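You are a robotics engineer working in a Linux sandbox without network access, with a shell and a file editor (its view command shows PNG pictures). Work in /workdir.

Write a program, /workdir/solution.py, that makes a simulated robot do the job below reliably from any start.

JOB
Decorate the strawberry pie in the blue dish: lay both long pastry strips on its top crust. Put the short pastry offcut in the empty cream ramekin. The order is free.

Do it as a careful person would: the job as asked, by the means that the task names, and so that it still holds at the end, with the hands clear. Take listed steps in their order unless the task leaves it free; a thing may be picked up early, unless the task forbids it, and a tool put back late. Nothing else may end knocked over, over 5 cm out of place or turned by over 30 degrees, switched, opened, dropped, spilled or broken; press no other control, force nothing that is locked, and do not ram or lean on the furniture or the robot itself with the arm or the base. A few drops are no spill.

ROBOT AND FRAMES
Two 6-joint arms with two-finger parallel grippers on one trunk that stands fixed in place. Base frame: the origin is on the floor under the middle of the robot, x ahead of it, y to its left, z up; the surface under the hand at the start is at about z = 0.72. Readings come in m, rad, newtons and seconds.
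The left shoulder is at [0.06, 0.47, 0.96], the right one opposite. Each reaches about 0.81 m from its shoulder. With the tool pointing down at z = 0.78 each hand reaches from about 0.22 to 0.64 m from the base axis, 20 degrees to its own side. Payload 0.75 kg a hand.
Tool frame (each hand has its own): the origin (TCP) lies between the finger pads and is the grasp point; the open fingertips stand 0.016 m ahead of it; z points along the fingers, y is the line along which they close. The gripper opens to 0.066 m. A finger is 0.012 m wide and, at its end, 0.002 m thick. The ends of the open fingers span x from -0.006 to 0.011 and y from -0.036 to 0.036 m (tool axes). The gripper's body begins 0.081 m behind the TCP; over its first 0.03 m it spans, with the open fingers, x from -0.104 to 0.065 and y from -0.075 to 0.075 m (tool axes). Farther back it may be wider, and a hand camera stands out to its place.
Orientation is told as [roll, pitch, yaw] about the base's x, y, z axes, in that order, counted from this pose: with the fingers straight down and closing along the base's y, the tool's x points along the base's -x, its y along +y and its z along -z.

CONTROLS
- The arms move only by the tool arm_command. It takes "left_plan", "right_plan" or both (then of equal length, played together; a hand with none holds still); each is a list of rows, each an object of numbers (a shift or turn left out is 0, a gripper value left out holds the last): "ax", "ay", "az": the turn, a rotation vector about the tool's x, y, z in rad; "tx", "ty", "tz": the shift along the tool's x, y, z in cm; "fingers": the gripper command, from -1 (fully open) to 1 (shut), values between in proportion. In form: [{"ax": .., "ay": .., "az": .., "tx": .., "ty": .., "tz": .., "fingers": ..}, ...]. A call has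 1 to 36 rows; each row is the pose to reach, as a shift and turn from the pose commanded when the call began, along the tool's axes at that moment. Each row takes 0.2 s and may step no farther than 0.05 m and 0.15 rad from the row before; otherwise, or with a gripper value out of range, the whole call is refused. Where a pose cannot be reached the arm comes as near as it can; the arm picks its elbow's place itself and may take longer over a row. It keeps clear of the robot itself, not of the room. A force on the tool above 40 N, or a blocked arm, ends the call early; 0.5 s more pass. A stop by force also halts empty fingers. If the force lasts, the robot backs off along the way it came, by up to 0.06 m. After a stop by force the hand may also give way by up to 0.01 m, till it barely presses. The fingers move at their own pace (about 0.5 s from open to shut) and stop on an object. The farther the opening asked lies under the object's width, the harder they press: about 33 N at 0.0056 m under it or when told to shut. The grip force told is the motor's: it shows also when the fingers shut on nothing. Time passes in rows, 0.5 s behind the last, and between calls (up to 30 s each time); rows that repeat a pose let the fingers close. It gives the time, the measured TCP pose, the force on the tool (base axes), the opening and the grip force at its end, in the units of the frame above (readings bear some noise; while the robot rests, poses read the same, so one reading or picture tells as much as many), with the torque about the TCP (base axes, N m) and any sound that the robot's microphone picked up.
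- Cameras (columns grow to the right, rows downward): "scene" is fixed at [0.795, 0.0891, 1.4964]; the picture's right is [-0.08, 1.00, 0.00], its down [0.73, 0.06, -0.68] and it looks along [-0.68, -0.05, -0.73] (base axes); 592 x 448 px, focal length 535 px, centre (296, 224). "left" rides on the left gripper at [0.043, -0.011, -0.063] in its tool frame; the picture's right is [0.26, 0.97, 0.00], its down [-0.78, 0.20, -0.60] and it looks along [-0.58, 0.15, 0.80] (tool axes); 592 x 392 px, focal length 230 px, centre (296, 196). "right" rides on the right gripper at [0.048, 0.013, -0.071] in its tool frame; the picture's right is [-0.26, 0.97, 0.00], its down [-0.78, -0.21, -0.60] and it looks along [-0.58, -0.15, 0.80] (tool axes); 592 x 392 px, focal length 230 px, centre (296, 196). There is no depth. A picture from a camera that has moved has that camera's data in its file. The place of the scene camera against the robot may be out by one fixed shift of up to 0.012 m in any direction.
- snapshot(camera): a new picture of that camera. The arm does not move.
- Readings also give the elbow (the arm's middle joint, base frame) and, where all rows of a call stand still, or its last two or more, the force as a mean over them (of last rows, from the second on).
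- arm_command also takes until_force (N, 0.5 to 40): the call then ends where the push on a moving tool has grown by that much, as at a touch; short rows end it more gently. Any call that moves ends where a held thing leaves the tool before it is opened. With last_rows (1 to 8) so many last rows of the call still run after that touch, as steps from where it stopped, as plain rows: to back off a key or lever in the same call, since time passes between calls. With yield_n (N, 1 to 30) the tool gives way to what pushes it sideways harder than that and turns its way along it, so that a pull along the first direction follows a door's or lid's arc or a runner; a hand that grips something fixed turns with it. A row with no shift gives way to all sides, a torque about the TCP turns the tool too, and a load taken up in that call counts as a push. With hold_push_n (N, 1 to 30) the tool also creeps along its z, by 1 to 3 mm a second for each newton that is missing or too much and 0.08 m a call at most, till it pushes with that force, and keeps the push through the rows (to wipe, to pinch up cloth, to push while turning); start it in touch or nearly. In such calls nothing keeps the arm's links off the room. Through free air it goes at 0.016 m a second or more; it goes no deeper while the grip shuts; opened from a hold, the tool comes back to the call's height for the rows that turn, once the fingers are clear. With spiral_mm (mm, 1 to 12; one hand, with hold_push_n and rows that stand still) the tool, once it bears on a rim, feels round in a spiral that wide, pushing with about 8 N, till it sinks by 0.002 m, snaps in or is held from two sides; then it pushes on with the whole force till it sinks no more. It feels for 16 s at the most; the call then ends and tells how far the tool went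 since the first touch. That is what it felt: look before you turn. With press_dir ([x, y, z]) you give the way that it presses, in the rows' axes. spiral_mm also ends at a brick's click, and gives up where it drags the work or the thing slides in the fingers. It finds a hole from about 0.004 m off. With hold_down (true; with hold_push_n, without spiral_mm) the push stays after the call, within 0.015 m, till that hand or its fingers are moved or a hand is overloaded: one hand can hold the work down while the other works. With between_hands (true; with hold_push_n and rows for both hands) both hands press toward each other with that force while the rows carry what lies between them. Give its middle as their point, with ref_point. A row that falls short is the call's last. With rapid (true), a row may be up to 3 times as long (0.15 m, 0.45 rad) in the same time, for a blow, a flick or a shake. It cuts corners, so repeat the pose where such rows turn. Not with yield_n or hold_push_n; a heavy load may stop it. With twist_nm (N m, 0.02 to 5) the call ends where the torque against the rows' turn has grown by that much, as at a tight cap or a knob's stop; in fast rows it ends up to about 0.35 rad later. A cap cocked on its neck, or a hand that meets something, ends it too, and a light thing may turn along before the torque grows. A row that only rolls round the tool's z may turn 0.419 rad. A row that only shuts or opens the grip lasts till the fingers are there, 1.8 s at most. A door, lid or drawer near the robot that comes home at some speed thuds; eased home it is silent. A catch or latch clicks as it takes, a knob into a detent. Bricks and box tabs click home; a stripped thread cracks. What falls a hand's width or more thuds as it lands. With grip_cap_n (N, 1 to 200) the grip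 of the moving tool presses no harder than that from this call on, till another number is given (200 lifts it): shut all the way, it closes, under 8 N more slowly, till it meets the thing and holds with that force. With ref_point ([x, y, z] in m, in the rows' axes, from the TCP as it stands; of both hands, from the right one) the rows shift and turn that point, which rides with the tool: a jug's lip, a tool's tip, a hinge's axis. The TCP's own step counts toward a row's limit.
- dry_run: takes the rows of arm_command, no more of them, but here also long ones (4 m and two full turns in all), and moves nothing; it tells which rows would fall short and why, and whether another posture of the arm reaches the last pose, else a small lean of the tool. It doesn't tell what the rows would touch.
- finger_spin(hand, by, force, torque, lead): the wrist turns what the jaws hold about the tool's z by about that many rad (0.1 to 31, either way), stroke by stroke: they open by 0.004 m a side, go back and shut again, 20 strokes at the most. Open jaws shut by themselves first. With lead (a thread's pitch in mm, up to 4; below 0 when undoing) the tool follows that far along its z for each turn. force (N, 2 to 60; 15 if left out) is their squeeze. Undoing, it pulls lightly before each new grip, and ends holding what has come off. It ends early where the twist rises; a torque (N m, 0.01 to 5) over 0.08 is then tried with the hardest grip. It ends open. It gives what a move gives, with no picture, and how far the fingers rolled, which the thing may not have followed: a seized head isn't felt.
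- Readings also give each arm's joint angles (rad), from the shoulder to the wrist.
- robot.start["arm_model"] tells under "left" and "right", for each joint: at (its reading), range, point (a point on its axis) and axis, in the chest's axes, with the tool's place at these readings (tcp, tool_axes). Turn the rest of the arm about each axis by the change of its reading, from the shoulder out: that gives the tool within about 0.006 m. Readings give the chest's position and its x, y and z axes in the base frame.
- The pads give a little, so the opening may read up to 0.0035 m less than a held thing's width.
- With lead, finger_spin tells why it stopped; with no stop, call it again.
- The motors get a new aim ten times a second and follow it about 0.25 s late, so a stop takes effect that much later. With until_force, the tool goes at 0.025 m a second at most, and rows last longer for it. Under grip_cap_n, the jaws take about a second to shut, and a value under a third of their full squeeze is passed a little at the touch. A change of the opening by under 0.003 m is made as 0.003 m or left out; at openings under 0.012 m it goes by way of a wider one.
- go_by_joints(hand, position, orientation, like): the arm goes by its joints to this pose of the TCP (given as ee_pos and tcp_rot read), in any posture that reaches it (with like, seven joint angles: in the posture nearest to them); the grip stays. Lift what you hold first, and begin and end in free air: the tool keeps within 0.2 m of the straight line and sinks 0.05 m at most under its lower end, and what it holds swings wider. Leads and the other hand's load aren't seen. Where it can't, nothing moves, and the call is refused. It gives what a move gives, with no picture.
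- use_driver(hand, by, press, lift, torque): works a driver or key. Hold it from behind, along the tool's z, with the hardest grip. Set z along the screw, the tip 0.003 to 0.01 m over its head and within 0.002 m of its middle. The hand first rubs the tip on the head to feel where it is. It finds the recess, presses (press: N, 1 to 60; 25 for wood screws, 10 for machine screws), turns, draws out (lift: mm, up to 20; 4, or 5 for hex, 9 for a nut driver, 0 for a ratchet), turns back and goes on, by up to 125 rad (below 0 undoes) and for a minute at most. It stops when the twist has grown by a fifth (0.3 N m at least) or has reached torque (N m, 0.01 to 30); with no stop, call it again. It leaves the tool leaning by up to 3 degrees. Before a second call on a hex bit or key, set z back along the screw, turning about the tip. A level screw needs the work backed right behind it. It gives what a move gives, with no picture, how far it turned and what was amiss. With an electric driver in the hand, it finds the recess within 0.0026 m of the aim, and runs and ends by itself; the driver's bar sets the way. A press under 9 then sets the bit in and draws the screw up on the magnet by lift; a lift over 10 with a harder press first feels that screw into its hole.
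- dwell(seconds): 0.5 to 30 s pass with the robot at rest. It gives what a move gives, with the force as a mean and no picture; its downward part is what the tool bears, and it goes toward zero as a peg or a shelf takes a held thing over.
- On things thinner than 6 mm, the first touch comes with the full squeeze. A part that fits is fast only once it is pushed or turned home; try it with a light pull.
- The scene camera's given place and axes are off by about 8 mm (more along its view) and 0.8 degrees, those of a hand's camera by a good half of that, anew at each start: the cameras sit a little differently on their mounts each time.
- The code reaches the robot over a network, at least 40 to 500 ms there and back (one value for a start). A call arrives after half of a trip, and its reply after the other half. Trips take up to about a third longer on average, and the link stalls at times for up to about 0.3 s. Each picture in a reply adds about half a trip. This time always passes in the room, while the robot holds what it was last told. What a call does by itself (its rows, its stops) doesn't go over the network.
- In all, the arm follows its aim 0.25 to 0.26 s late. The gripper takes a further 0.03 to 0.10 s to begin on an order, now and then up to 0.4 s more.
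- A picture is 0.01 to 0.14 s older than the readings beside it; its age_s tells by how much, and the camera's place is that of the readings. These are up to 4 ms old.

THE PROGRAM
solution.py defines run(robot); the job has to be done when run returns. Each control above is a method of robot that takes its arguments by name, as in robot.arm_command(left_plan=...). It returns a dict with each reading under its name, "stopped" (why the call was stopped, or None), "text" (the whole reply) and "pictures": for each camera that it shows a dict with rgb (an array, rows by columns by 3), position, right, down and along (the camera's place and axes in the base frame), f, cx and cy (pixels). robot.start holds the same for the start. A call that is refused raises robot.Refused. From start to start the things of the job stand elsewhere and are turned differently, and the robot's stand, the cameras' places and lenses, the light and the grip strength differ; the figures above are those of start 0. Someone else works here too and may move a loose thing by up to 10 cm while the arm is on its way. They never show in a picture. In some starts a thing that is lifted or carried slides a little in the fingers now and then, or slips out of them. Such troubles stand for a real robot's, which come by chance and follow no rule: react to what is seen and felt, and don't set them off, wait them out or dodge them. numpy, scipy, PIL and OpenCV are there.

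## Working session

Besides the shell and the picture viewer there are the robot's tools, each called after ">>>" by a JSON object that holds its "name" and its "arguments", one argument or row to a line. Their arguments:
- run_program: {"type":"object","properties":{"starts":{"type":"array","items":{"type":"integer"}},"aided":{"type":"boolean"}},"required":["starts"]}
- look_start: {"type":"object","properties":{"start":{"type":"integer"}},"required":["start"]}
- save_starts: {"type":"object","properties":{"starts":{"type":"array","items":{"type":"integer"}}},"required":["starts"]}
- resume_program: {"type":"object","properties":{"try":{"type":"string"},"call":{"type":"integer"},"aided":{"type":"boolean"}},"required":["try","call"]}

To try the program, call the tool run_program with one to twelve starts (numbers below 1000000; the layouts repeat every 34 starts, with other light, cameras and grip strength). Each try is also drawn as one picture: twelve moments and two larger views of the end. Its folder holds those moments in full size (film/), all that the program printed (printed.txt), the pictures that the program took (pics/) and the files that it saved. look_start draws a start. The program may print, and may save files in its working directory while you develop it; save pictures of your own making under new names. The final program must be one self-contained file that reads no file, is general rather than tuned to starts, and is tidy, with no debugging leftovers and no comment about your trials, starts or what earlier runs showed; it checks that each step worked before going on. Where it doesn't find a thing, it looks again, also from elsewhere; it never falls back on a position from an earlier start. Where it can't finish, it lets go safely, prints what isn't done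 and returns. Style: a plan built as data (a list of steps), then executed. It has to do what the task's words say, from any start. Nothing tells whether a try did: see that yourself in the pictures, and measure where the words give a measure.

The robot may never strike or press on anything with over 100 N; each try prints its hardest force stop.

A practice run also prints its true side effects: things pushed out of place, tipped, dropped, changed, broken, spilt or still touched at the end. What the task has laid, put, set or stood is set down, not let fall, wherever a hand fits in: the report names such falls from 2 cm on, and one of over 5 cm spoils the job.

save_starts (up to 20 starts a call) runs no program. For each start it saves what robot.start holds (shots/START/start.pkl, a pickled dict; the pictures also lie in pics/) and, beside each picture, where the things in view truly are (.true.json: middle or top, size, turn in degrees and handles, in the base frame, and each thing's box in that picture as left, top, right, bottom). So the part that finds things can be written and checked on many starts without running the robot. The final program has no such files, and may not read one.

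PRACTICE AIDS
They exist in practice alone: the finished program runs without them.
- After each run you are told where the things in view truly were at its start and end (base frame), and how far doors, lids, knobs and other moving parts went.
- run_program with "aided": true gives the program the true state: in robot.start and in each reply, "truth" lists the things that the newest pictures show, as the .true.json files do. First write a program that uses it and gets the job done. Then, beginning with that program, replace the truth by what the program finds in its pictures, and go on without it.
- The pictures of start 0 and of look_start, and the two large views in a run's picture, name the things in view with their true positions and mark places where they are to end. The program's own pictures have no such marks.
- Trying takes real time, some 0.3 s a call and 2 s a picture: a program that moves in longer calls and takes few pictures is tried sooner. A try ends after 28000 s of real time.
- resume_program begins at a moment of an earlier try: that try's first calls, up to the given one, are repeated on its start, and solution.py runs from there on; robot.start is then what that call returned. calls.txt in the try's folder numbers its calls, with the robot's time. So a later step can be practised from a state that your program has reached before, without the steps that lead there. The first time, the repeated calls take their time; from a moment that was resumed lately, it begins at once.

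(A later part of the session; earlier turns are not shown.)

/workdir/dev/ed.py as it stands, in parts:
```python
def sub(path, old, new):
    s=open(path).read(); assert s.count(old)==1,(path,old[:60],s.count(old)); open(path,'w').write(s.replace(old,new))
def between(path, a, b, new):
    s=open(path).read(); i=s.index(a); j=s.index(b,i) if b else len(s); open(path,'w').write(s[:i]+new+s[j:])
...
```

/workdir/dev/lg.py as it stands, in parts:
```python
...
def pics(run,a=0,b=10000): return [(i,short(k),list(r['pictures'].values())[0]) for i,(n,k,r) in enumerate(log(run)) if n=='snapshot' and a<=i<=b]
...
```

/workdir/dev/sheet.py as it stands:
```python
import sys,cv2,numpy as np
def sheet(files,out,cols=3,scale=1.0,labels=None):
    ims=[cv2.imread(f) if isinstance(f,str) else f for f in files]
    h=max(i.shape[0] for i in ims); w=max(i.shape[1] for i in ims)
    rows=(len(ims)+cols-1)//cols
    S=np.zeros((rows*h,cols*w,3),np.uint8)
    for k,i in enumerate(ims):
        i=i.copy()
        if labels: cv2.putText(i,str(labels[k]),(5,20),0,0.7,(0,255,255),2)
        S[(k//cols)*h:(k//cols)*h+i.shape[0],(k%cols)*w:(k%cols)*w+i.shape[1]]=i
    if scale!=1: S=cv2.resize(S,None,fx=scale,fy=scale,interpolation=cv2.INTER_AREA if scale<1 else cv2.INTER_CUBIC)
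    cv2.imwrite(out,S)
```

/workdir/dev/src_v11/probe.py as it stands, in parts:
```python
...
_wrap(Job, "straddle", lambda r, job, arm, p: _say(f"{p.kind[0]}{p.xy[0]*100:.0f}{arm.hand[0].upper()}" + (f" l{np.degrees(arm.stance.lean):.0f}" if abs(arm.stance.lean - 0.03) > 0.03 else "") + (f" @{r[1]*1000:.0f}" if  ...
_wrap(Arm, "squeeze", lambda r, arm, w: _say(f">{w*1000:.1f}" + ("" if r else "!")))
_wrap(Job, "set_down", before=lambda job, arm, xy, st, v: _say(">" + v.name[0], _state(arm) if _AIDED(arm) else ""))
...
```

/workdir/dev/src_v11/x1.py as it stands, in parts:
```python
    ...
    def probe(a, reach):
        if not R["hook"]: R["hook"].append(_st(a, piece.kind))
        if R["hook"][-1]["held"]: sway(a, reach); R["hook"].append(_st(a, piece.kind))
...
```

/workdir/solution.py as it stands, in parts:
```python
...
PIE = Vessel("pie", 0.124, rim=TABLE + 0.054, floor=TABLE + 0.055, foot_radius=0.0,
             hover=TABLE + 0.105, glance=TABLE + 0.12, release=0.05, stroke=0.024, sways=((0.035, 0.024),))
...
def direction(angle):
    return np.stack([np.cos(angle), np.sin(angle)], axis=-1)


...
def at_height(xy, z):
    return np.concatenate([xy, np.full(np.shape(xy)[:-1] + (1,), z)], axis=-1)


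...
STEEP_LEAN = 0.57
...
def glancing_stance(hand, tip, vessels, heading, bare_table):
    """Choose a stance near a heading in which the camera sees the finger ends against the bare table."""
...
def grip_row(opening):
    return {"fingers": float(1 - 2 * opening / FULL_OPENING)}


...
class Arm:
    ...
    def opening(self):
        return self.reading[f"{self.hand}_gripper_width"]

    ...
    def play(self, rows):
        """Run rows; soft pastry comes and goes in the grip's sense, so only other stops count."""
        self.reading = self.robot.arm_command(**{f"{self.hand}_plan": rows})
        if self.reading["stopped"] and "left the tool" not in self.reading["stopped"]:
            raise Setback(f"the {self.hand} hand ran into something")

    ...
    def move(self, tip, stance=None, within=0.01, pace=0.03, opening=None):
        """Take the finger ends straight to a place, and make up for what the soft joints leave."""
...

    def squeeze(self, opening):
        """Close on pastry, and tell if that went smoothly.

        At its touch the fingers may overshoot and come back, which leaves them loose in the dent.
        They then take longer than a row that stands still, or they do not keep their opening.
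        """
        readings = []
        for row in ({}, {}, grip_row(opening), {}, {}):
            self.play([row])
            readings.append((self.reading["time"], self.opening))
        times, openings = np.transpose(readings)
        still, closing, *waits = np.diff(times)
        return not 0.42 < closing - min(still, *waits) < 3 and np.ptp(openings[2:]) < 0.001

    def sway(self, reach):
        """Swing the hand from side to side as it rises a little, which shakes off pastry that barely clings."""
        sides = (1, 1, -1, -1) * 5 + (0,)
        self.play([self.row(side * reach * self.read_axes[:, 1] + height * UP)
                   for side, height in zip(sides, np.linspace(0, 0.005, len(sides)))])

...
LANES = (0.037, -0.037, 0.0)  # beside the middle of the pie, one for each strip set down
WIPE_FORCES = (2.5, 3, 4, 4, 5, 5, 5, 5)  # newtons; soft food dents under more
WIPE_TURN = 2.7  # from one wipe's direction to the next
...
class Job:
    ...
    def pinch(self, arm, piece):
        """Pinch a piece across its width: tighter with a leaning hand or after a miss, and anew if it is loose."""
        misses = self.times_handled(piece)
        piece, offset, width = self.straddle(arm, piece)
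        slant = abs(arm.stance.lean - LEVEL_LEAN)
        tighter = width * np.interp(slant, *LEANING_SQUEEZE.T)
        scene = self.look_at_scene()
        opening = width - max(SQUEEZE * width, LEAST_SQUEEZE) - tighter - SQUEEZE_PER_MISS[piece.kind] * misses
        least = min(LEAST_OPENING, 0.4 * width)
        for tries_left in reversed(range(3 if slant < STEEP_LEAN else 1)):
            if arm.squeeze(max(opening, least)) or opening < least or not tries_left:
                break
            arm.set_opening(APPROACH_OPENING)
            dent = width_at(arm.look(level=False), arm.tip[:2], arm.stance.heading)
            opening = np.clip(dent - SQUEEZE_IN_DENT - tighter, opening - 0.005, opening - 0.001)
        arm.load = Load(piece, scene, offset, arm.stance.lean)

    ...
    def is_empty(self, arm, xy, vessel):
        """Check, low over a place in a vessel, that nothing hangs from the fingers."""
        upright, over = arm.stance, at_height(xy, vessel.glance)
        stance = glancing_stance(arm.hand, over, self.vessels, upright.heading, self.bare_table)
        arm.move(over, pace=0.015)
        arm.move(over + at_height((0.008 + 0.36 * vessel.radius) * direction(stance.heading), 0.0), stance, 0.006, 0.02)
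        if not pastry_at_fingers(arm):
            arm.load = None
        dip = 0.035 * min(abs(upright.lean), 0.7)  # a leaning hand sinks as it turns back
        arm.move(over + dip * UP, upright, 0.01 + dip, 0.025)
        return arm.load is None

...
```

View /workdir/dev/view/b.png

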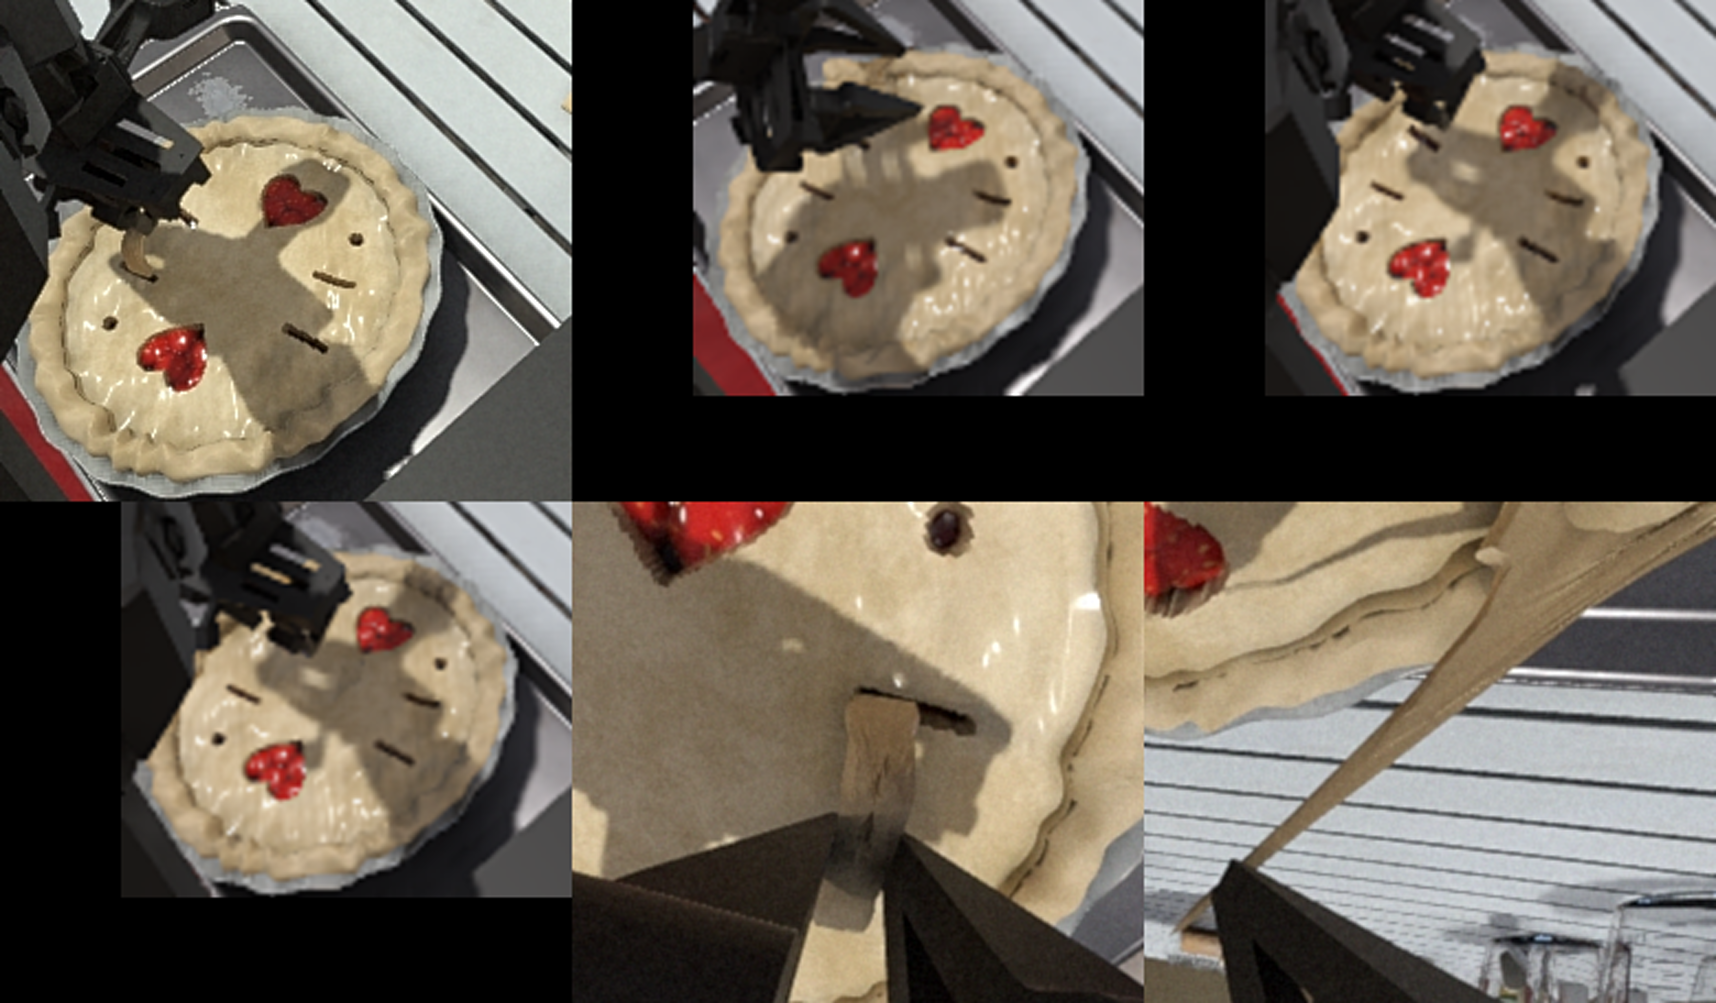

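```bash
cd /workdir; cp solution.py dev/final_096.py; python3 - <<'E'
import sys; sys.path.insert(0,'dev')
from ed import *
between(B,"    def squeeze(self","    def sway(",'''    def squeeze(self, opening, in_dent):
        """Close on pastry, and tell if that went smoothly.

        At its touch the fingers may overshoot and come back, which leaves them loose in the dent.
        They then take longer than a row that stands still, or they do not keep their opening.
        If they take very long they have stopped just short, which is tight enough only in an earlier dent.
        """
        readings = []
        for row in ({}, {}, grip_row(opening), {}, {}):
            self.play([row])
            readings.append((self.reading["time"], self.opening))
        times, openings = np.transpose(readings)
        still, closing, *waits = np.diff(times)
        delay = closing - min(still, *waits)
        return (delay < 0.42 or in_dent and delay > 3) and np.ptp(openings[2:]) < 0.001

''')
sub(C,'''        for tries_left in reversed(range(3 if slant < STEEP_LEAN else 1)):
            if arm.squeeze(max(opening, least)) or opening < least or not tries_left:
''','''        tries = 3 if slant < STEEP_LEAN else 1
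        for count in range(tries):
            if arm.squeeze(max(opening, least), in_dent=count > 0) or opening < least or count == tries - 1:
''')
sub(C,'''        upright, over = arm.stance, at_height(xy, vessel.glance)
        stance = glancing_stance(arm.hand, over, self.vessels, upright.heading, self.bare_table)
        arm.move(over, pace=0.015)
        arm.move(over + at_height((0.008 + 0.36 * vessel.radius) * direction(stance.heading), 0.0), stance, 0.006, 0.02)
''','''        upright, over = arm.stance, at_height(xy, vessel.glance)
        middle = at_height(self.vessels[PIE], PIE.glance) if vessel is PIE else over  # so as to drag nothing off
        stance = glancing_stance(arm.hand, middle, self.vessels, upright.heading, self.bare_table)
        arm.move(over, pace=0.015)
        arm.move(middle + at_height(GLANCE_AHEAD * direction(stance.heading), 0.0), stance, 0.006, 0.02)
''')
sub(C,'''WIPE_FORCES =''','''GLANCE_AHEAD = 0.024  # of a vessel's middle, for seeing the finger ends past its rim
WIPE_FORCES =''')
s=open('dev/src/probe.py').read().replace('lambda r, arm, w: _say','lambda r, arm, w: _say'); open('dev/src/probe.py','w').write(s)
E
grep -n "def _wrap" -A9 dev/src/probe.py; dev/build.sh final; awk 'length>120' solution.py; dev/bench.sh probe
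```

```text
13:def _wrap(cls, name, after=None, before=None):
14-    f = getattr(cls, name)
15-    def g(*a, **k):
16-        if before: before(*a)
17-        r = f(*a, **k)
18-        if after: after(r, *a)
19-        return r
20-    g.__name__ = name; setattr(cls, name, g)
21-_say = lambda *a: print(*a, end=" ")
22-_AIDED = lambda arm: "truth" in arm.robot.start
1292 /workdir/solution.py
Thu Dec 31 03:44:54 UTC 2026
```

>>> {"name": "run_program", "arguments": {
  "starts": [1024,1026,1033,1037,1038,1058,1060,1067,1071,1072,1028,1062],
  "aided": true
}}

```text
start 1024: the program ran to its end; ended at 715 s after 497 calls; force stops 0; side effects: none; picture: runs/097_start1024/film.png
truly, at the start (base frame, m): pastry offcut middle [0.671, 0.077, 0.722]; ramekin middle [0.615, -0.098, 0.743], turned 6.0 degrees; pastry strip middle [0.581, 0.125, 0.722]; strawberry pie middle [0.378, 0.36, 0.753]; pastry strip middle [0.646, 0.201, 0.722]; pie dish middle [0.38, 0.358, 0.751], turned 45.0 degrees; baking sheet middle [0.396, 0.368, 0.729], turned 45.0 degrees
truly, at the end (base frame, m): pastry offcut middle [0.621, -0.119, 0.746]; ramekin middle [0.595, -0.107, 0.743], turned 7.0 degrees; pastry strip middle [0.365, 0.323, 0.783]; strawberry pie middle [0.378, 0.36, 0.753]; pastry strip middle [0.415, 0.396, 0.777]; pie dish middle [0.38, 0.358, 0.751], turned 45.0 degrees; baking sheet middle [0.396, 0.368, 0.729], turned 45.0 degrees
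s65L l24 16.9 >11.0! >9.0! >7.2 >p H42 H105:88 w f103^6:0 ok
s58L l16 13.2 >8.6 >p H29 f46^15:0 ok
o67L l42 14.3 >5.4 >t gone f45:0 Setback: the offcut is not where it was.
o53L l12 12.6 >8.2 >t H47 H80:19 w H80:0 Setback: the offcut is not where it was.
o49L l10 45.4 >21.6! >16.6 gone:5 Setback: the offcut did not come up.
o50L l14 17.4 >5.3! >5.0 >t H47 f47:0 o42R l22 5.1 >2.0! >r H53 H59:133 w f49:0 ok
calls 498 real 1164

start 1026: the program ran to its end; ended at 333 s after 228 calls; force stops 0; side effects: none; picture: runs/097_start1026/film.png
truly, at the start (base frame, m): pastry offcut middle [0.671, 0.077, 0.722]; ramekin middle [0.684, -0.159, 0.743], turned 76.0 degrees; pastry strip middle [0.581, 0.125, 0.722]; strawberry pie middle [0.378, 0.36, 0.753]; pastry strip middle [0.646, 0.201, 0.722]; pie dish middle [0.38, 0.358, 0.751], turned 45.0 degrees; baking sheet middle [0.396, 0.368, 0.729], turned 45.0 degrees
truly, at the end (base frame, m): pastry offcut middle [0.674, -0.148, 0.732]; ramekin middle [0.673, -0.166, 0.743], turned 77.0 degrees; pastry strip middle [0.359, 0.335, 0.782]; strawberry pie middle [0.378, 0.36, 0.753]; pastry strip middle [0.402, 0.391, 0.781]; pie dish middle [0.38, 0.358, 0.751], turned 45.0 degrees; baking sheet middle [0.396, 0.368, 0.729], turned 45.0 degrees
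s64L l24 16.8 >10.9! >9.8 >p H41 f47^15:1 ok
s58L l16 13.4 >8.7 >p H31 f48^13:0 ok
o67L l42 14.0 >5.3 >t H40 f39:0 o45R l18 12.9 >6.4 >r H43 f43:0 ok
calls 229 real 516

start 1033: the program ran to its end; ended at 373 s after 259 calls; force stops 0; side effects: none; picture: runs/097_start1033/film.png
truly, at the start (base frame, m): pastry offcut middle [0.671, 0.077, 0.722]; ramekin middle [0.647, -0.142, 0.743], turned -91.0 degrees; pastry strip middle [0.581, 0.126, 0.722]; strawberry pie middle [0.378, 0.36, 0.753]; pastry strip middle [0.646, 0.201, 0.722]; pie dish middle [0.38, 0.358, 0.751], turned 45.0 degrees; baking sheet middle [0.396, 0.368, 0.729], turned 45.0 degrees
truly, at the end (base frame, m): pastry offcut middle [0.647, -0.147, 0.732]; ramekin middle [0.645, -0.143, 0.743], turned -92.0 degrees; pastry strip middle [0.4, 0.394, 0.782]; strawberry pie middle [0.378, 0.36, 0.753]; pastry strip middle [0.387, 0.352, 0.78]; pie dish middle [0.38, 0.358, 0.751], turned 45.0 degrees; baking sheet middle [0.396, 0.368, 0.729], turned 45.0 degrees
s57L l16 13.3 >8.6 >p H30 f45^13:0 ok
s64L l24 16.7 >10.9 f45^13:37 Setback: the strip did not come up.
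s63L l22 12.9 >7.2! >6.2 >p H35 f39^10:0 ok
o66L l42 14.6 >5.5! >t H36 f36:0 o45R l18 20.0 >11.0 >r H24 f31:0 ok
calls 260 real 571

start 1037: the program ran to its end; ended at 257 s after 221 calls; force stops 0; side effects: none; picture: runs/097_start1037/film.png
truly, at the start (base frame, m): pastry offcut middle [0.671, 0.077, 0.722]; ramekin middle [0.57, -0.103, 0.743], turned -26.0 degrees; pastry strip middle [0.581, 0.125, 0.722]; strawberry pie middle [0.378, 0.36, 0.753]; pastry strip middle [0.646, 0.201, 0.722]; pie dish middle [0.38, 0.358, 0.751], turned 45.0 degrees; baking sheet middle [0.396, 0.368, 0.729], turned 45.0 degrees
truly, at the end (base frame, m): pastry offcut middle [0.568, -0.1, 0.731]; ramekin middle [0.57, -0.103, 0.743], turned -26.0 degrees; pastry strip middle [0.36, 0.328, 0.782]; strawberry pie middle [0.378, 0.36, 0.753]; pastry strip middle [0.405, 0.388, 0.78]; pie dish middle [0.38, 0.358, 0.751], turned 45.0 degrees; baking sheet middle [0.396, 0.368, 0.729], turned 45.0 degrees
s64L l24 17.4 >11.3 >p H41 f47^14:0 ok
s57L l16 13.3 >8.7 >p H31 f47^15:1 ok
o66L l42 14.2 >5.4 >t H34 f30:0 o43R l14 15.8 >8.3 >r H35 f34:0 ok
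calls 222 real 408

start 1038: the program ran to its end; ended at 314 s after 224 calls; force stops 0; side effects: none; picture: runs/097_start1038/film.png
truly, at the start (base frame, m): pastry offcut middle [0.671, 0.077, 0.722]; ramekin middle [0.624, -0.102, 0.743], turned -125.0 degrees; pastry strip middle [0.581, 0.125, 0.722]; strawberry pie middle [0.378, 0.36, 0.753]; pastry strip middle [0.646, 0.201, 0.722]; pie dish middle [0.38, 0.358, 0.751], turned 45.0 degrees; baking sheet middle [0.396, 0.368, 0.729], turned 45.0 degrees
truly, at the end (base frame, m): pastry offcut middle [0.649, -0.134, 0.732]; ramekin middle [0.644, -0.152, 0.743], turned -125.0 degrees; pastry strip middle [0.357, 0.317, 0.781]; strawberry pie middle [0.378, 0.36, 0.753]; pastry strip middle [0.382, 0.38, 0.78]; pie dish middle [0.38, 0.358, 0.751], turned 45.0 degrees; baking sheet middle [0.396, 0.368, 0.729], turned 45.0 degrees
s64L l24 16.8 >10.9 >p H34 f46^12:0 ok
s57L l16 13.3 >8.6! >5.0 >p H35 f52^14:0 ok
o66L l44 14.0 >5.3 >t H41 f40:0 o45R l22 12.3 >6.0 >r H45 f37:0 ok
calls 225 real 543

start 1058: the program ran to its end; ended at 752 s after 579 calls; force stops 0; side effects: none; picture: runs/097_start1058/film.png
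truly, at the start (base frame, m): pastry offcut middle [0.671, 0.077, 0.722]; ramekin middle [0.615, -0.098, 0.743], turned 6.0 degrees; pastry strip middle [0.581, 0.125, 0.722]; strawberry pie middle [0.378, 0.36, 0.753]; pastry strip middle [0.646, 0.201, 0.722]; pie dish middle [0.38, 0.358, 0.751], turned 45.0 degrees; baking sheet middle [0.396, 0.368, 0.729], turned 45.0 degrees
truly, at the end (base frame, m): ramekin middle [0.612, -0.12, 0.743], turned 8.0 degrees; pastry strip middle [0.408, 0.384, 0.784]; strawberry pie middle [0.381, 0.358, 0.754]; pastry strip middle [0.606, -0.117, 0.734]; pie dish middle [0.375, 0.361, 0.751], turned 44.0 degrees; baking sheet middle [0.396, 0.368, 0.729], turned 45.0 degrees
s65L l24 16.9 >11.0! >10.0 gone:0 Setback: the strip did not come up.
s58L l16 12.9 >8.4 >p H29 f46^15:0 ok
s65L l34 23.5 >7.7 >p f46^15 f46^15:0 ok
o67L l42 14.6 >5.6! >t H28 f34:0 o44R l20 20.8 >11.5 >r f56 f56:6 ok
o55R l-18 16.4 >10.7! >9.7 >r H67 f54:0 ok
s55L 11.8 >8.8! >6.7! >5.7 >p H156 H135:3 ok
o49L 19.5 >14.5! >13.5 gone:0 Setback: the offcut did not come up.
o53L 8.6 >5.8 >t H69 f70:0 o41R l20 10.7 >4.3 >r H69 f69:0 ok
calls 580 real 1093

start 1060: the program ran to its end; ended at 276 s after 224 calls; force stops 0; side effects: none; picture: runs/097_start1060/film.png
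truly, at the start (base frame, m): pastry offcut middle [0.671, 0.077, 0.722]; ramekin middle [0.684, -0.159, 0.743], turned 76.0 degrees; pastry strip middle [0.581, 0.125, 0.722]; strawberry pie middle [0.378, 0.36, 0.753]; pastry strip middle [0.646, 0.201, 0.722]; pie dish middle [0.38, 0.358, 0.751], turned 45.0 degrees; baking sheet middle [0.396, 0.368, 0.729], turned 45.0 degrees
truly, at the end (base frame, m): pastry offcut middle [0.684, -0.16, 0.732]; ramekin middle [0.671, -0.167, 0.743], turned 75.0 degrees; pastry strip middle [0.367, 0.327, 0.783]; strawberry pie middle [0.378, 0.36, 0.753]; pastry strip middle [0.405, 0.419, 0.779]; pie dish middle [0.38, 0.358, 0.751], turned 45.0 degrees; baking sheet middle [0.396, 0.368, 0.729], turned 45.0 degrees
s65L l24 16.3 >10.6! >8.9 >p H39 f46^14:0 ok
s58L l18 13.0 >8.5 >p H30 f46^15:0 ok
o67L l44 13.7 >5.2 >t H40 f39:0 o44R l22 9.7 >3.9 >r H44 f44:0 ok
calls 225 real 433

start 1067: the program ran to its end; ended at 299 s after 255 calls; force stops 0; side effects: none; picture: runs/097_start1067/film.png
truly, at the start (base frame, m): pastry offcut middle [0.671, 0.077, 0.722]; ramekin middle [0.647, -0.142, 0.743], turned -91.0 degrees; pastry strip middle [0.581, 0.126, 0.722]; strawberry pie middle [0.378, 0.36, 0.753]; pastry strip middle [0.646, 0.201, 0.722]; pie dish middle [0.38, 0.358, 0.751], turned 45.0 degrees; baking sheet middle [0.396, 0.368, 0.729], turned 45.0 degrees
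truly, at the end (base frame, m): pastry offcut middle [0.643, -0.14, 0.732]; ramekin middle [0.64, -0.144, 0.743], turned -91.0 degrees; pastry strip middle [0.371, 0.35, 0.781]; strawberry pie middle [0.378, 0.36, 0.753]; pastry strip middle [0.423, 0.429, 0.776]; pie dish middle [0.38, 0.358, 0.751], turned 45.0 degrees; baking sheet middle [0.396, 0.368, 0.729], turned 45.0 degrees
s64L l24 16.7 >10.9! >9.8 >p H41 H96:105 w f46^10:0 ok
s57L l16 13.3 >8.6! >5.2! >5.0! >p H41 f66^12:0 ok
o67L l42 14.7 >5.6! >t H37 f44:0 o45R l26 20.0 >10.1 >r H46 f31:0 ok
calls 256 real 803

start 1071: the program ran to its end; ended at 288 s after 226 calls; force stops 0; side effects: none; picture: runs/097_start1071/film.png
truly, at the start (base frame, m): pastry offcut middle [0.671, 0.077, 0.722]; ramekin middle [0.57, -0.103, 0.743], turned -26.0 degrees; pastry strip middle [0.581, 0.125, 0.722]; strawberry pie middle [0.378, 0.36, 0.753]; pastry strip middle [0.646, 0.201, 0.722]; pie dish middle [0.38, 0.358, 0.751], turned 45.0 degrees; baking sheet middle [0.396, 0.368, 0.729], turned 45.0 degrees
truly, at the end (base frame, m): pastry offcut middle [0.565, -0.108, 0.731]; ramekin middle [0.57, -0.103, 0.743], turned -26.0 degrees; pastry strip middle [0.36, 0.327, 0.783]; strawberry pie middle [0.378, 0.36, 0.753]; pastry strip middle [0.419, 0.408, 0.778]; pie dish middle [0.38, 0.358, 0.751], turned 45.0 degrees; baking sheet middle [0.396, 0.368, 0.729], turned 45.0 degrees
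s66L l24 16.9 >11.0! >9.8 >p H44 f46^28:0 ok
s58L l16 13.4 >8.7 >p H32 f45^16:0 ok
o68L l42 14.1 >5.4! >t f39 f40:0 o46R l24 13.5 >6.8 >r H47 f46:0 ok
calls 227 real 497

start 1072: the program ran to its end; ended at 302 s after 265 calls; force stops 0; side effects: none; picture: runs/097_start1072/film.png
truly, at the start (base frame, m): pastry offcut middle [0.671, 0.077, 0.722]; ramekin middle [0.624, -0.102, 0.743], turned -125.0 degrees; pastry strip middle [0.581, 0.125, 0.722]; strawberry pie middle [0.378, 0.36, 0.753]; pastry strip middle [0.646, 0.201, 0.722]; pie dish middle [0.38, 0.358, 0.751], turned 45.0 degrees; baking sheet middle [0.396, 0.368, 0.729], turned 45.0 degrees
truly, at the end (base frame, m): pastry offcut middle [0.629, -0.112, 0.73]; ramekin middle [0.616, -0.106, 0.743], turned -123.0 degrees; pastry strip middle [0.357, 0.325, 0.783]; strawberry pie middle [0.378, 0.36, 0.753]; pastry strip middle [0.404, 0.365, 0.781]; pie dish middle [0.38, 0.358, 0.751], turned 45.0 degrees; baking sheet middle [0.396, 0.368, 0.729], turned 45.0 degrees
s66L l22 16.3 >10.6! >9.6 >p H38 f50^12:0 ok
s59L l16 13.1 >8.5! >7.2 >p H33 f47^15:0 ok
o68L l42 13.8 >5.2! gone:0 Setback: the offcut did not come up.
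o65L l32 11.3 >4.7 >t H51 f51:0 o44R l22 10.4 >4.2 >r H55 f54:0 ok
calls 266 real 492

start 1028: the program ran to its end; ended at 228 s after 206 calls; force stops 0; side effects: none; picture: runs/097_start1028/film.png
truly, at the start (base frame, m): pastry offcut middle [0.289, -0.388, 0.722]; ramekin middle [0.242, -0.154, 0.743], turned 97.0 degrees; pastry strip middle [0.337, -0.298, 0.722]; strawberry pie middle [0.572, -0.096, 0.753]; pastry strip middle [0.413, -0.364, 0.722]; pie dish middle [0.57, -0.098, 0.751], turned -45.0 degrees; baking sheet middle [0.58, -0.113, 0.729], turned -45.0 degrees
truly, at the end (base frame, m): pastry offcut middle [0.252, -0.232, 0.73]; ramekin middle [0.254, -0.226, 0.743], turned 96.0 degrees; pastry strip middle [0.633, -0.112, 0.781]; strawberry pie middle [0.571, -0.096, 0.753]; pastry strip middle [0.521, -0.05, 0.777]; pie dish middle [0.57, -0.098, 0.751], turned -45.0 degrees; baking sheet middle [0.58, -0.113, 0.729], turned -45.0 degrees
o27R 13.6 >10.2 >r H37 f37:0 ok
s40R 16.2 >12.1 >p H44 H28:135 w f53^10:0 ok
s32R 14.2 >10.6! >8.1 >p H40 f42^15:0 ok
calls 207 real 637

start 1062: the program ran to its end; ended at 295 s after 228 calls; force stops 0; side effects: none; picture: runs/097_start1062/film.png
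truly, at the start (base frame, m): pastry offcut middle [0.289, -0.388, 0.722]; ramekin middle [0.242, -0.154, 0.743], turned 97.0 degrees; pastry strip middle [0.337, -0.298, 0.722]; strawberry pie middle [0.572, -0.096, 0.753]; pastry strip middle [0.413, -0.364, 0.722]; pie dish middle [0.57, -0.098, 0.751], turned -45.0 degrees; baking sheet middle [0.58, -0.113, 0.729], turned -45.0 degrees
truly, at the end (base frame, m): pastry offcut middle [0.246, -0.152, 0.73]; ramekin middle [0.243, -0.154, 0.743], turned 98.0 degrees; pastry strip middle [0.629, -0.1, 0.779]; strawberry pie middle [0.573, -0.095, 0.753]; pastry strip middle [0.583, -0.048, 0.778]; pie dish middle [0.57, -0.097, 0.751], turned -45.0 degrees; baking sheet middle [0.58, -0.113, 0.729], turned -45.0 degrees
o27R 13.9 >10.4 >r H36 f37:0 ok
s39R 16.7 >12.5 >p H45 H75:85 w H78:8 w f83^40:0 ok
s32R 14.3 >10.7 >p H32 f86^40:0 ok
calls 229 real 847
```

```bash
cd /workdir; python3 dev/lg.py 097_start1058 truth 1 580 | awk '{k=$3" "$4" "$5" "$6" "$7; print}' | grep -E "look_at_scene|survey" | cut -c1-130 | head -90
```

```text
3 survey/look_at_scene offcut [0.671, 0.077, 0.722] top 0.724 sides [ 0. 33.]
3 survey/look_at_scene strip [0.581, 0.125, 0.722] top 0.724 sides [12. 71.]
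3 survey/look_at_scene strip [0.646, 0.201, 0.722] top 0.724 sides [63. 14.]
20 pinch/look_at_scene offcut [0.671, 0.077, 0.722] top 0.724 sides [ 0. 33.]
20 pinch/look_at_scene strip [0.581, 0.125, 0.722] top 0.724 sides [12. 71.]
20 pinch/look_at_scene strip [0.646, 0.201, 0.722] top 0.724 sides [63. 14.]
34 carry/look_at_scene offcut [0.671, 0.077, 0.722] top 0.724 sides [ 0. 33.]
34 carry/look_at_scene strip [0.581, 0.125, 0.722] top 0.724 sides [12. 71.]
34 carry/look_at_scene strip [0.648, 0.196, 0.724] top 0.734 sides [55. 17.]
43 survey/look_at_scene offcut [0.671, 0.077, 0.722] top 0.724 sides [ 0. 33.]
43 survey/look_at_scene strip [0.581, 0.125, 0.722] top 0.724 sides [12. 71.]
43 survey/look_at_scene strip [0.648, 0.196, 0.724] top 0.734 sides [55.  6.]
60 pinch/look_at_scene offcut [0.671, 0.077, 0.722] top 0.724 sides [ 0. 33.]
60 pinch/look_at_scene strip [0.581, 0.125, 0.722] top 0.724 sides [12. 71.]
60 pinch/look_at_scene strip [0.648, 0.196, 0.724] top 0.734 sides [55.  6.]
67 carry/look_at_scene offcut [0.671, 0.077, 0.722] top 0.724 sides [ 0. 33.]
67 carry/look_at_scene strip [0.383, 0.378, 0.799] top 0.819 sides [14. 28.]
67 carry/look_at_scene strip [0.648, 0.196, 0.724] top 0.734 sides [55.  6.]
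90 let_go/look_at_scene offcut [0.671, 0.077, 0.722] top 0.724 sides [ 0. 33.]
90 let_go/look_at_scene strip [0.41, 0.384, 0.782] top 0.79 sides [15. 42.]
90 let_go/look_at_scene strip [0.648, 0.196, 0.724] top 0.734 sides [55.  6.]
105 pinch/look_at_scene offcut [0.671, 0.077, 0.722] top 0.724 sides [ 0. 33.]
105 pinch/look_at_scene strip [0.41, 0.384, 0.782] top 0.79 sides [15. 42.]
105 pinch/look_at_scene strip [0.645, 0.196, 0.723] top 0.728 sides [60.  9.]
112 carry/look_at_scene offcut [0.671, 0.077, 0.722] top 0.724 sides [ 0. 33.]
112 carry/look_at_scene strip [0.41, 0.384, 0.782] top 0.79 sides [15. 42.]
112 carry/look_at_scene strip [0.555, 0.254, 0.723] top 0.729 sides [64. 12.]
135 let_go/look_at_scene offcut [0.671, 0.077, 0.722] top 0.724 sides [ 0. 33.]
135 let_go/look_at_scene strip [0.41, 0.384, 0.782] top 0.79 sides [15. 42.]
135 let_go/look_at_scene strip [0.555, 0.254, 0.723] top 0.729 sides [64. 12.]
155 pinch/look_at_scene offcut [0.671, 0.077, 0.722] top 0.724 sides [ 0. 33.]
155 pinch/look_at_scene strip [0.41, 0.384, 0.782] top 0.79 sides [15. 42.]
155 pinch/look_at_scene strip [0.555, 0.254, 0.723] top 0.729 sides [64. 12.]
162 carry/look_at_scene offcut [0.433, 0.029, 0.796] top 0.809 sides [16. 16.]
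162 carry/look_at_scene strip [0.41, 0.384, 0.782] top 0.79 sides [15. 42.]
162 carry/look_at_scene strip [0.555, 0.254, 0.723] top 0.729 sides [64. 12.]
211 pinch/look_at_scene offcut [0.448, 0.022, 0.722] top 0.726 sides [18. 35.]
211 pinch/look_at_scene strip [0.41, 0.384, 0.782] top 0.79 sides [15. 42.]
211 pinch/look_at_scene strip [0.555, 0.254, 0.723] top 0.729 sides [64. 12.]
218 carry/look_at_scene offcut [0.551, -0.07, 0.723] top 0.726 sides [53.  0.]
218 carry/look_at_scene strip [0.41, 0.384, 0.782] top 0.79 sides [15. 42.]
218 carry/look_at_scene strip [0.555, 0.254, 0.723] top 0.729 sides [64. 12.]
260 survey/look_at_scene offcut [0.551, -0.07, 0.723] top 0.726 sides [53.  0.]
260 survey/look_at_scene strip [0.41, 0.384, 0.782] top 0.79 sides [15. 42.]
260 survey/look_at_scene strip [0.555, 0.254, 0.723] top 0.729 sides [64. 12.]
277 pinch/look_at_scene offcut [0.551, -0.07, 0.723] top 0.726 sides [53.  0.]
277 pinch/look_at_scene strip [0.41, 0.384, 0.782] top 0.79 sides [15. 42.]
277 pinch/look_at_scene strip [0.555, 0.254, 0.723] top 0.729 sides [64. 12.]
291 carry/look_at_scene offcut [0.591, -0.097, 0.814] top 0.836 sides [11. 60.]
291 carry/look_at_scene strip [0.41, 0.384, 0.782] top 0.79 sides [15. 42.]
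291 carry/look_at_scene strip [0.555, 0.254, 0.723] top 0.729 sides [64. 12.]
348 pinch/look_at_scene offcut [0.612, -0.115, 0.731] top 0.735 sides [54.  2.]
348 pinch/look_at_scene strip [0.41, 0.384, 0.782] top 0.79 sides [15. 42.]
348 pinch/look_at_scene strip [0.554, 0.254, 0.723] top 0.728 sides [64. 12.]
369 carry/look_at_scene offcut [0.612, -0.115, 0.731] top 0.735 sides [54.  2.]
369 carry/look_at_scene strip [0.41, 0.384, 0.782] top 0.79 sides [15. 42.]
369 carry/look_at_scene strip [0.449, 0.297, 0.79] top 0.817 sides [ 10. 154.]
392 let_go/look_at_scene offcut [0.612, -0.115, 0.731] top 0.735 sides [54.  2.]
392 let_go/look_at_scene strip [0.41, 0.384, 0.782] top 0.79 sides [15. 42.]
392 let_go/look_at_scene strip [0.423, 0.32, 0.835] top 0.974 sides [  7. 354.]
396 survey/look_at_scene offcut [0.612, -0.115, 0.731] top 0.735 sides [54.  2.]
396 survey/look_at_scene strip [0.41, 0.384, 0.782] top 0.79 sides [15. 42.]
396 survey/look_at_scene strip [0.47, 0.304, 0.84] top 1.054 sides [369.   0.]
427 pinch/look_at_scene offcut [0.612, -0.115, 0.731] top 0.735 sides [54.  2.]
427 pinch/look_at_scene strip [0.41, 0.384, 0.782] top 0.79 sides [15. 42.]
427 pinch/look_at_scene strip [0.524, 0.262, 0.724] top 0.733 sides [14. 68.]
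441 carry/look_at_scene offcut [0.612, -0.115, 0.731] top 0.735 sides [54.  2.]
441 carry/look_at_scene strip [0.41, 0.384, 0.782] top 0.79 sides [15. 42.]
441 carry/look_at_scene strip [0.526, 0.267, 0.724] top 0.732 sides [13. 68.]
454 survey/look_at_scene offcut [0.612, -0.115, 0.731] top 0.735 sides [54.  2.]
454 survey/look_at_scene strip [0.41, 0.384, 0.782] top 0.79 sides [15. 42.]
454 survey/look_at_scene strip [0.526, 0.267, 0.724] top 0.732 sides [13. 68.]
473 pinch/look_at_scene offcut [0.612, -0.115, 0.731] top 0.735 sides [54.  2.]
473 pinch/look_at_scene strip [0.412, 0.382, 0.783] top 0.791 sides [16. 43.]
473 pinch/look_at_scene strip [0.526, 0.267, 0.724] top 0.732 sides [13. 68.]
480 carry/look_at_scene offcut [0.612, -0.115, 0.731] top 0.735 sides [54.  2.]
480 carry/look_at_scene strip [0.408, 0.384, 0.784] top 0.792 sides [17. 41.]
480 carry/look_at_scene strip [0.409, 0.055, 0.803] top 0.816 sides [67. 13.]
531 pinch/look_at_scene offcut [0.612, -0.115, 0.731] top 0.735 sides [54.  2.]
531 pinch/look_at_scene strip [0.408, 0.384, 0.784] top 0.792 sides [17. 41.]
531 pinch/look_at_scene strip [0.393, 0.066, 0.724] top 0.733 sides [68. 12.]
538 carry/look_at_scene offcut [0.612, -0.115, 0.731] top 0.735 sides [54.  2.]
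538 carry/look_at_scene strip [0.408, 0.384, 0.784] top 0.792 sides [17. 41.]
538 carry/look_at_scene strip [0.613, -0.131, 0.803] top 0.817 sides [13. 69.]
579 survey/look_at_scene offcut [0.6, -0.11, 0.731] top 0.734 sides [61.  3.]
579 survey/look_at_scene strip [0.408, 0.384, 0.784] top 0.792 sides [17. 41.]
579 survey/look_at_scene strip [0.606, -0.117, 0.734] top 0.745 sides [11. 69.]
```

```bash
cd /workdir; python3 - <<'E'
import sys; sys.path.insert(0,'dev')
from lg import *
ims,labs=[],[]
for run in ('094_start242','097_start1024','097_start1058'):
    P=[(i,t,p) for i,t,p in pics(run,150) if t.endswith('straddle') or t.endswith('hover_over_piece')]
    out=[]
    for a,b in zip(P,P[1:]):
        if b[1].endswith('/straddle'): out+=[a,b]
    for i,t,p in out[:12]+[None]*0:
        ims.append(p['rgb'][10:230,186:406,::-1]); labs.append(run[-3:]+' %d'%i)
    while len(ims)%6: ims.append(ims[-1]*0); labs.append('')
sheet(ims,'dev/view/a.png',6,1.2,labs)
E
```

```text
(no output)
```

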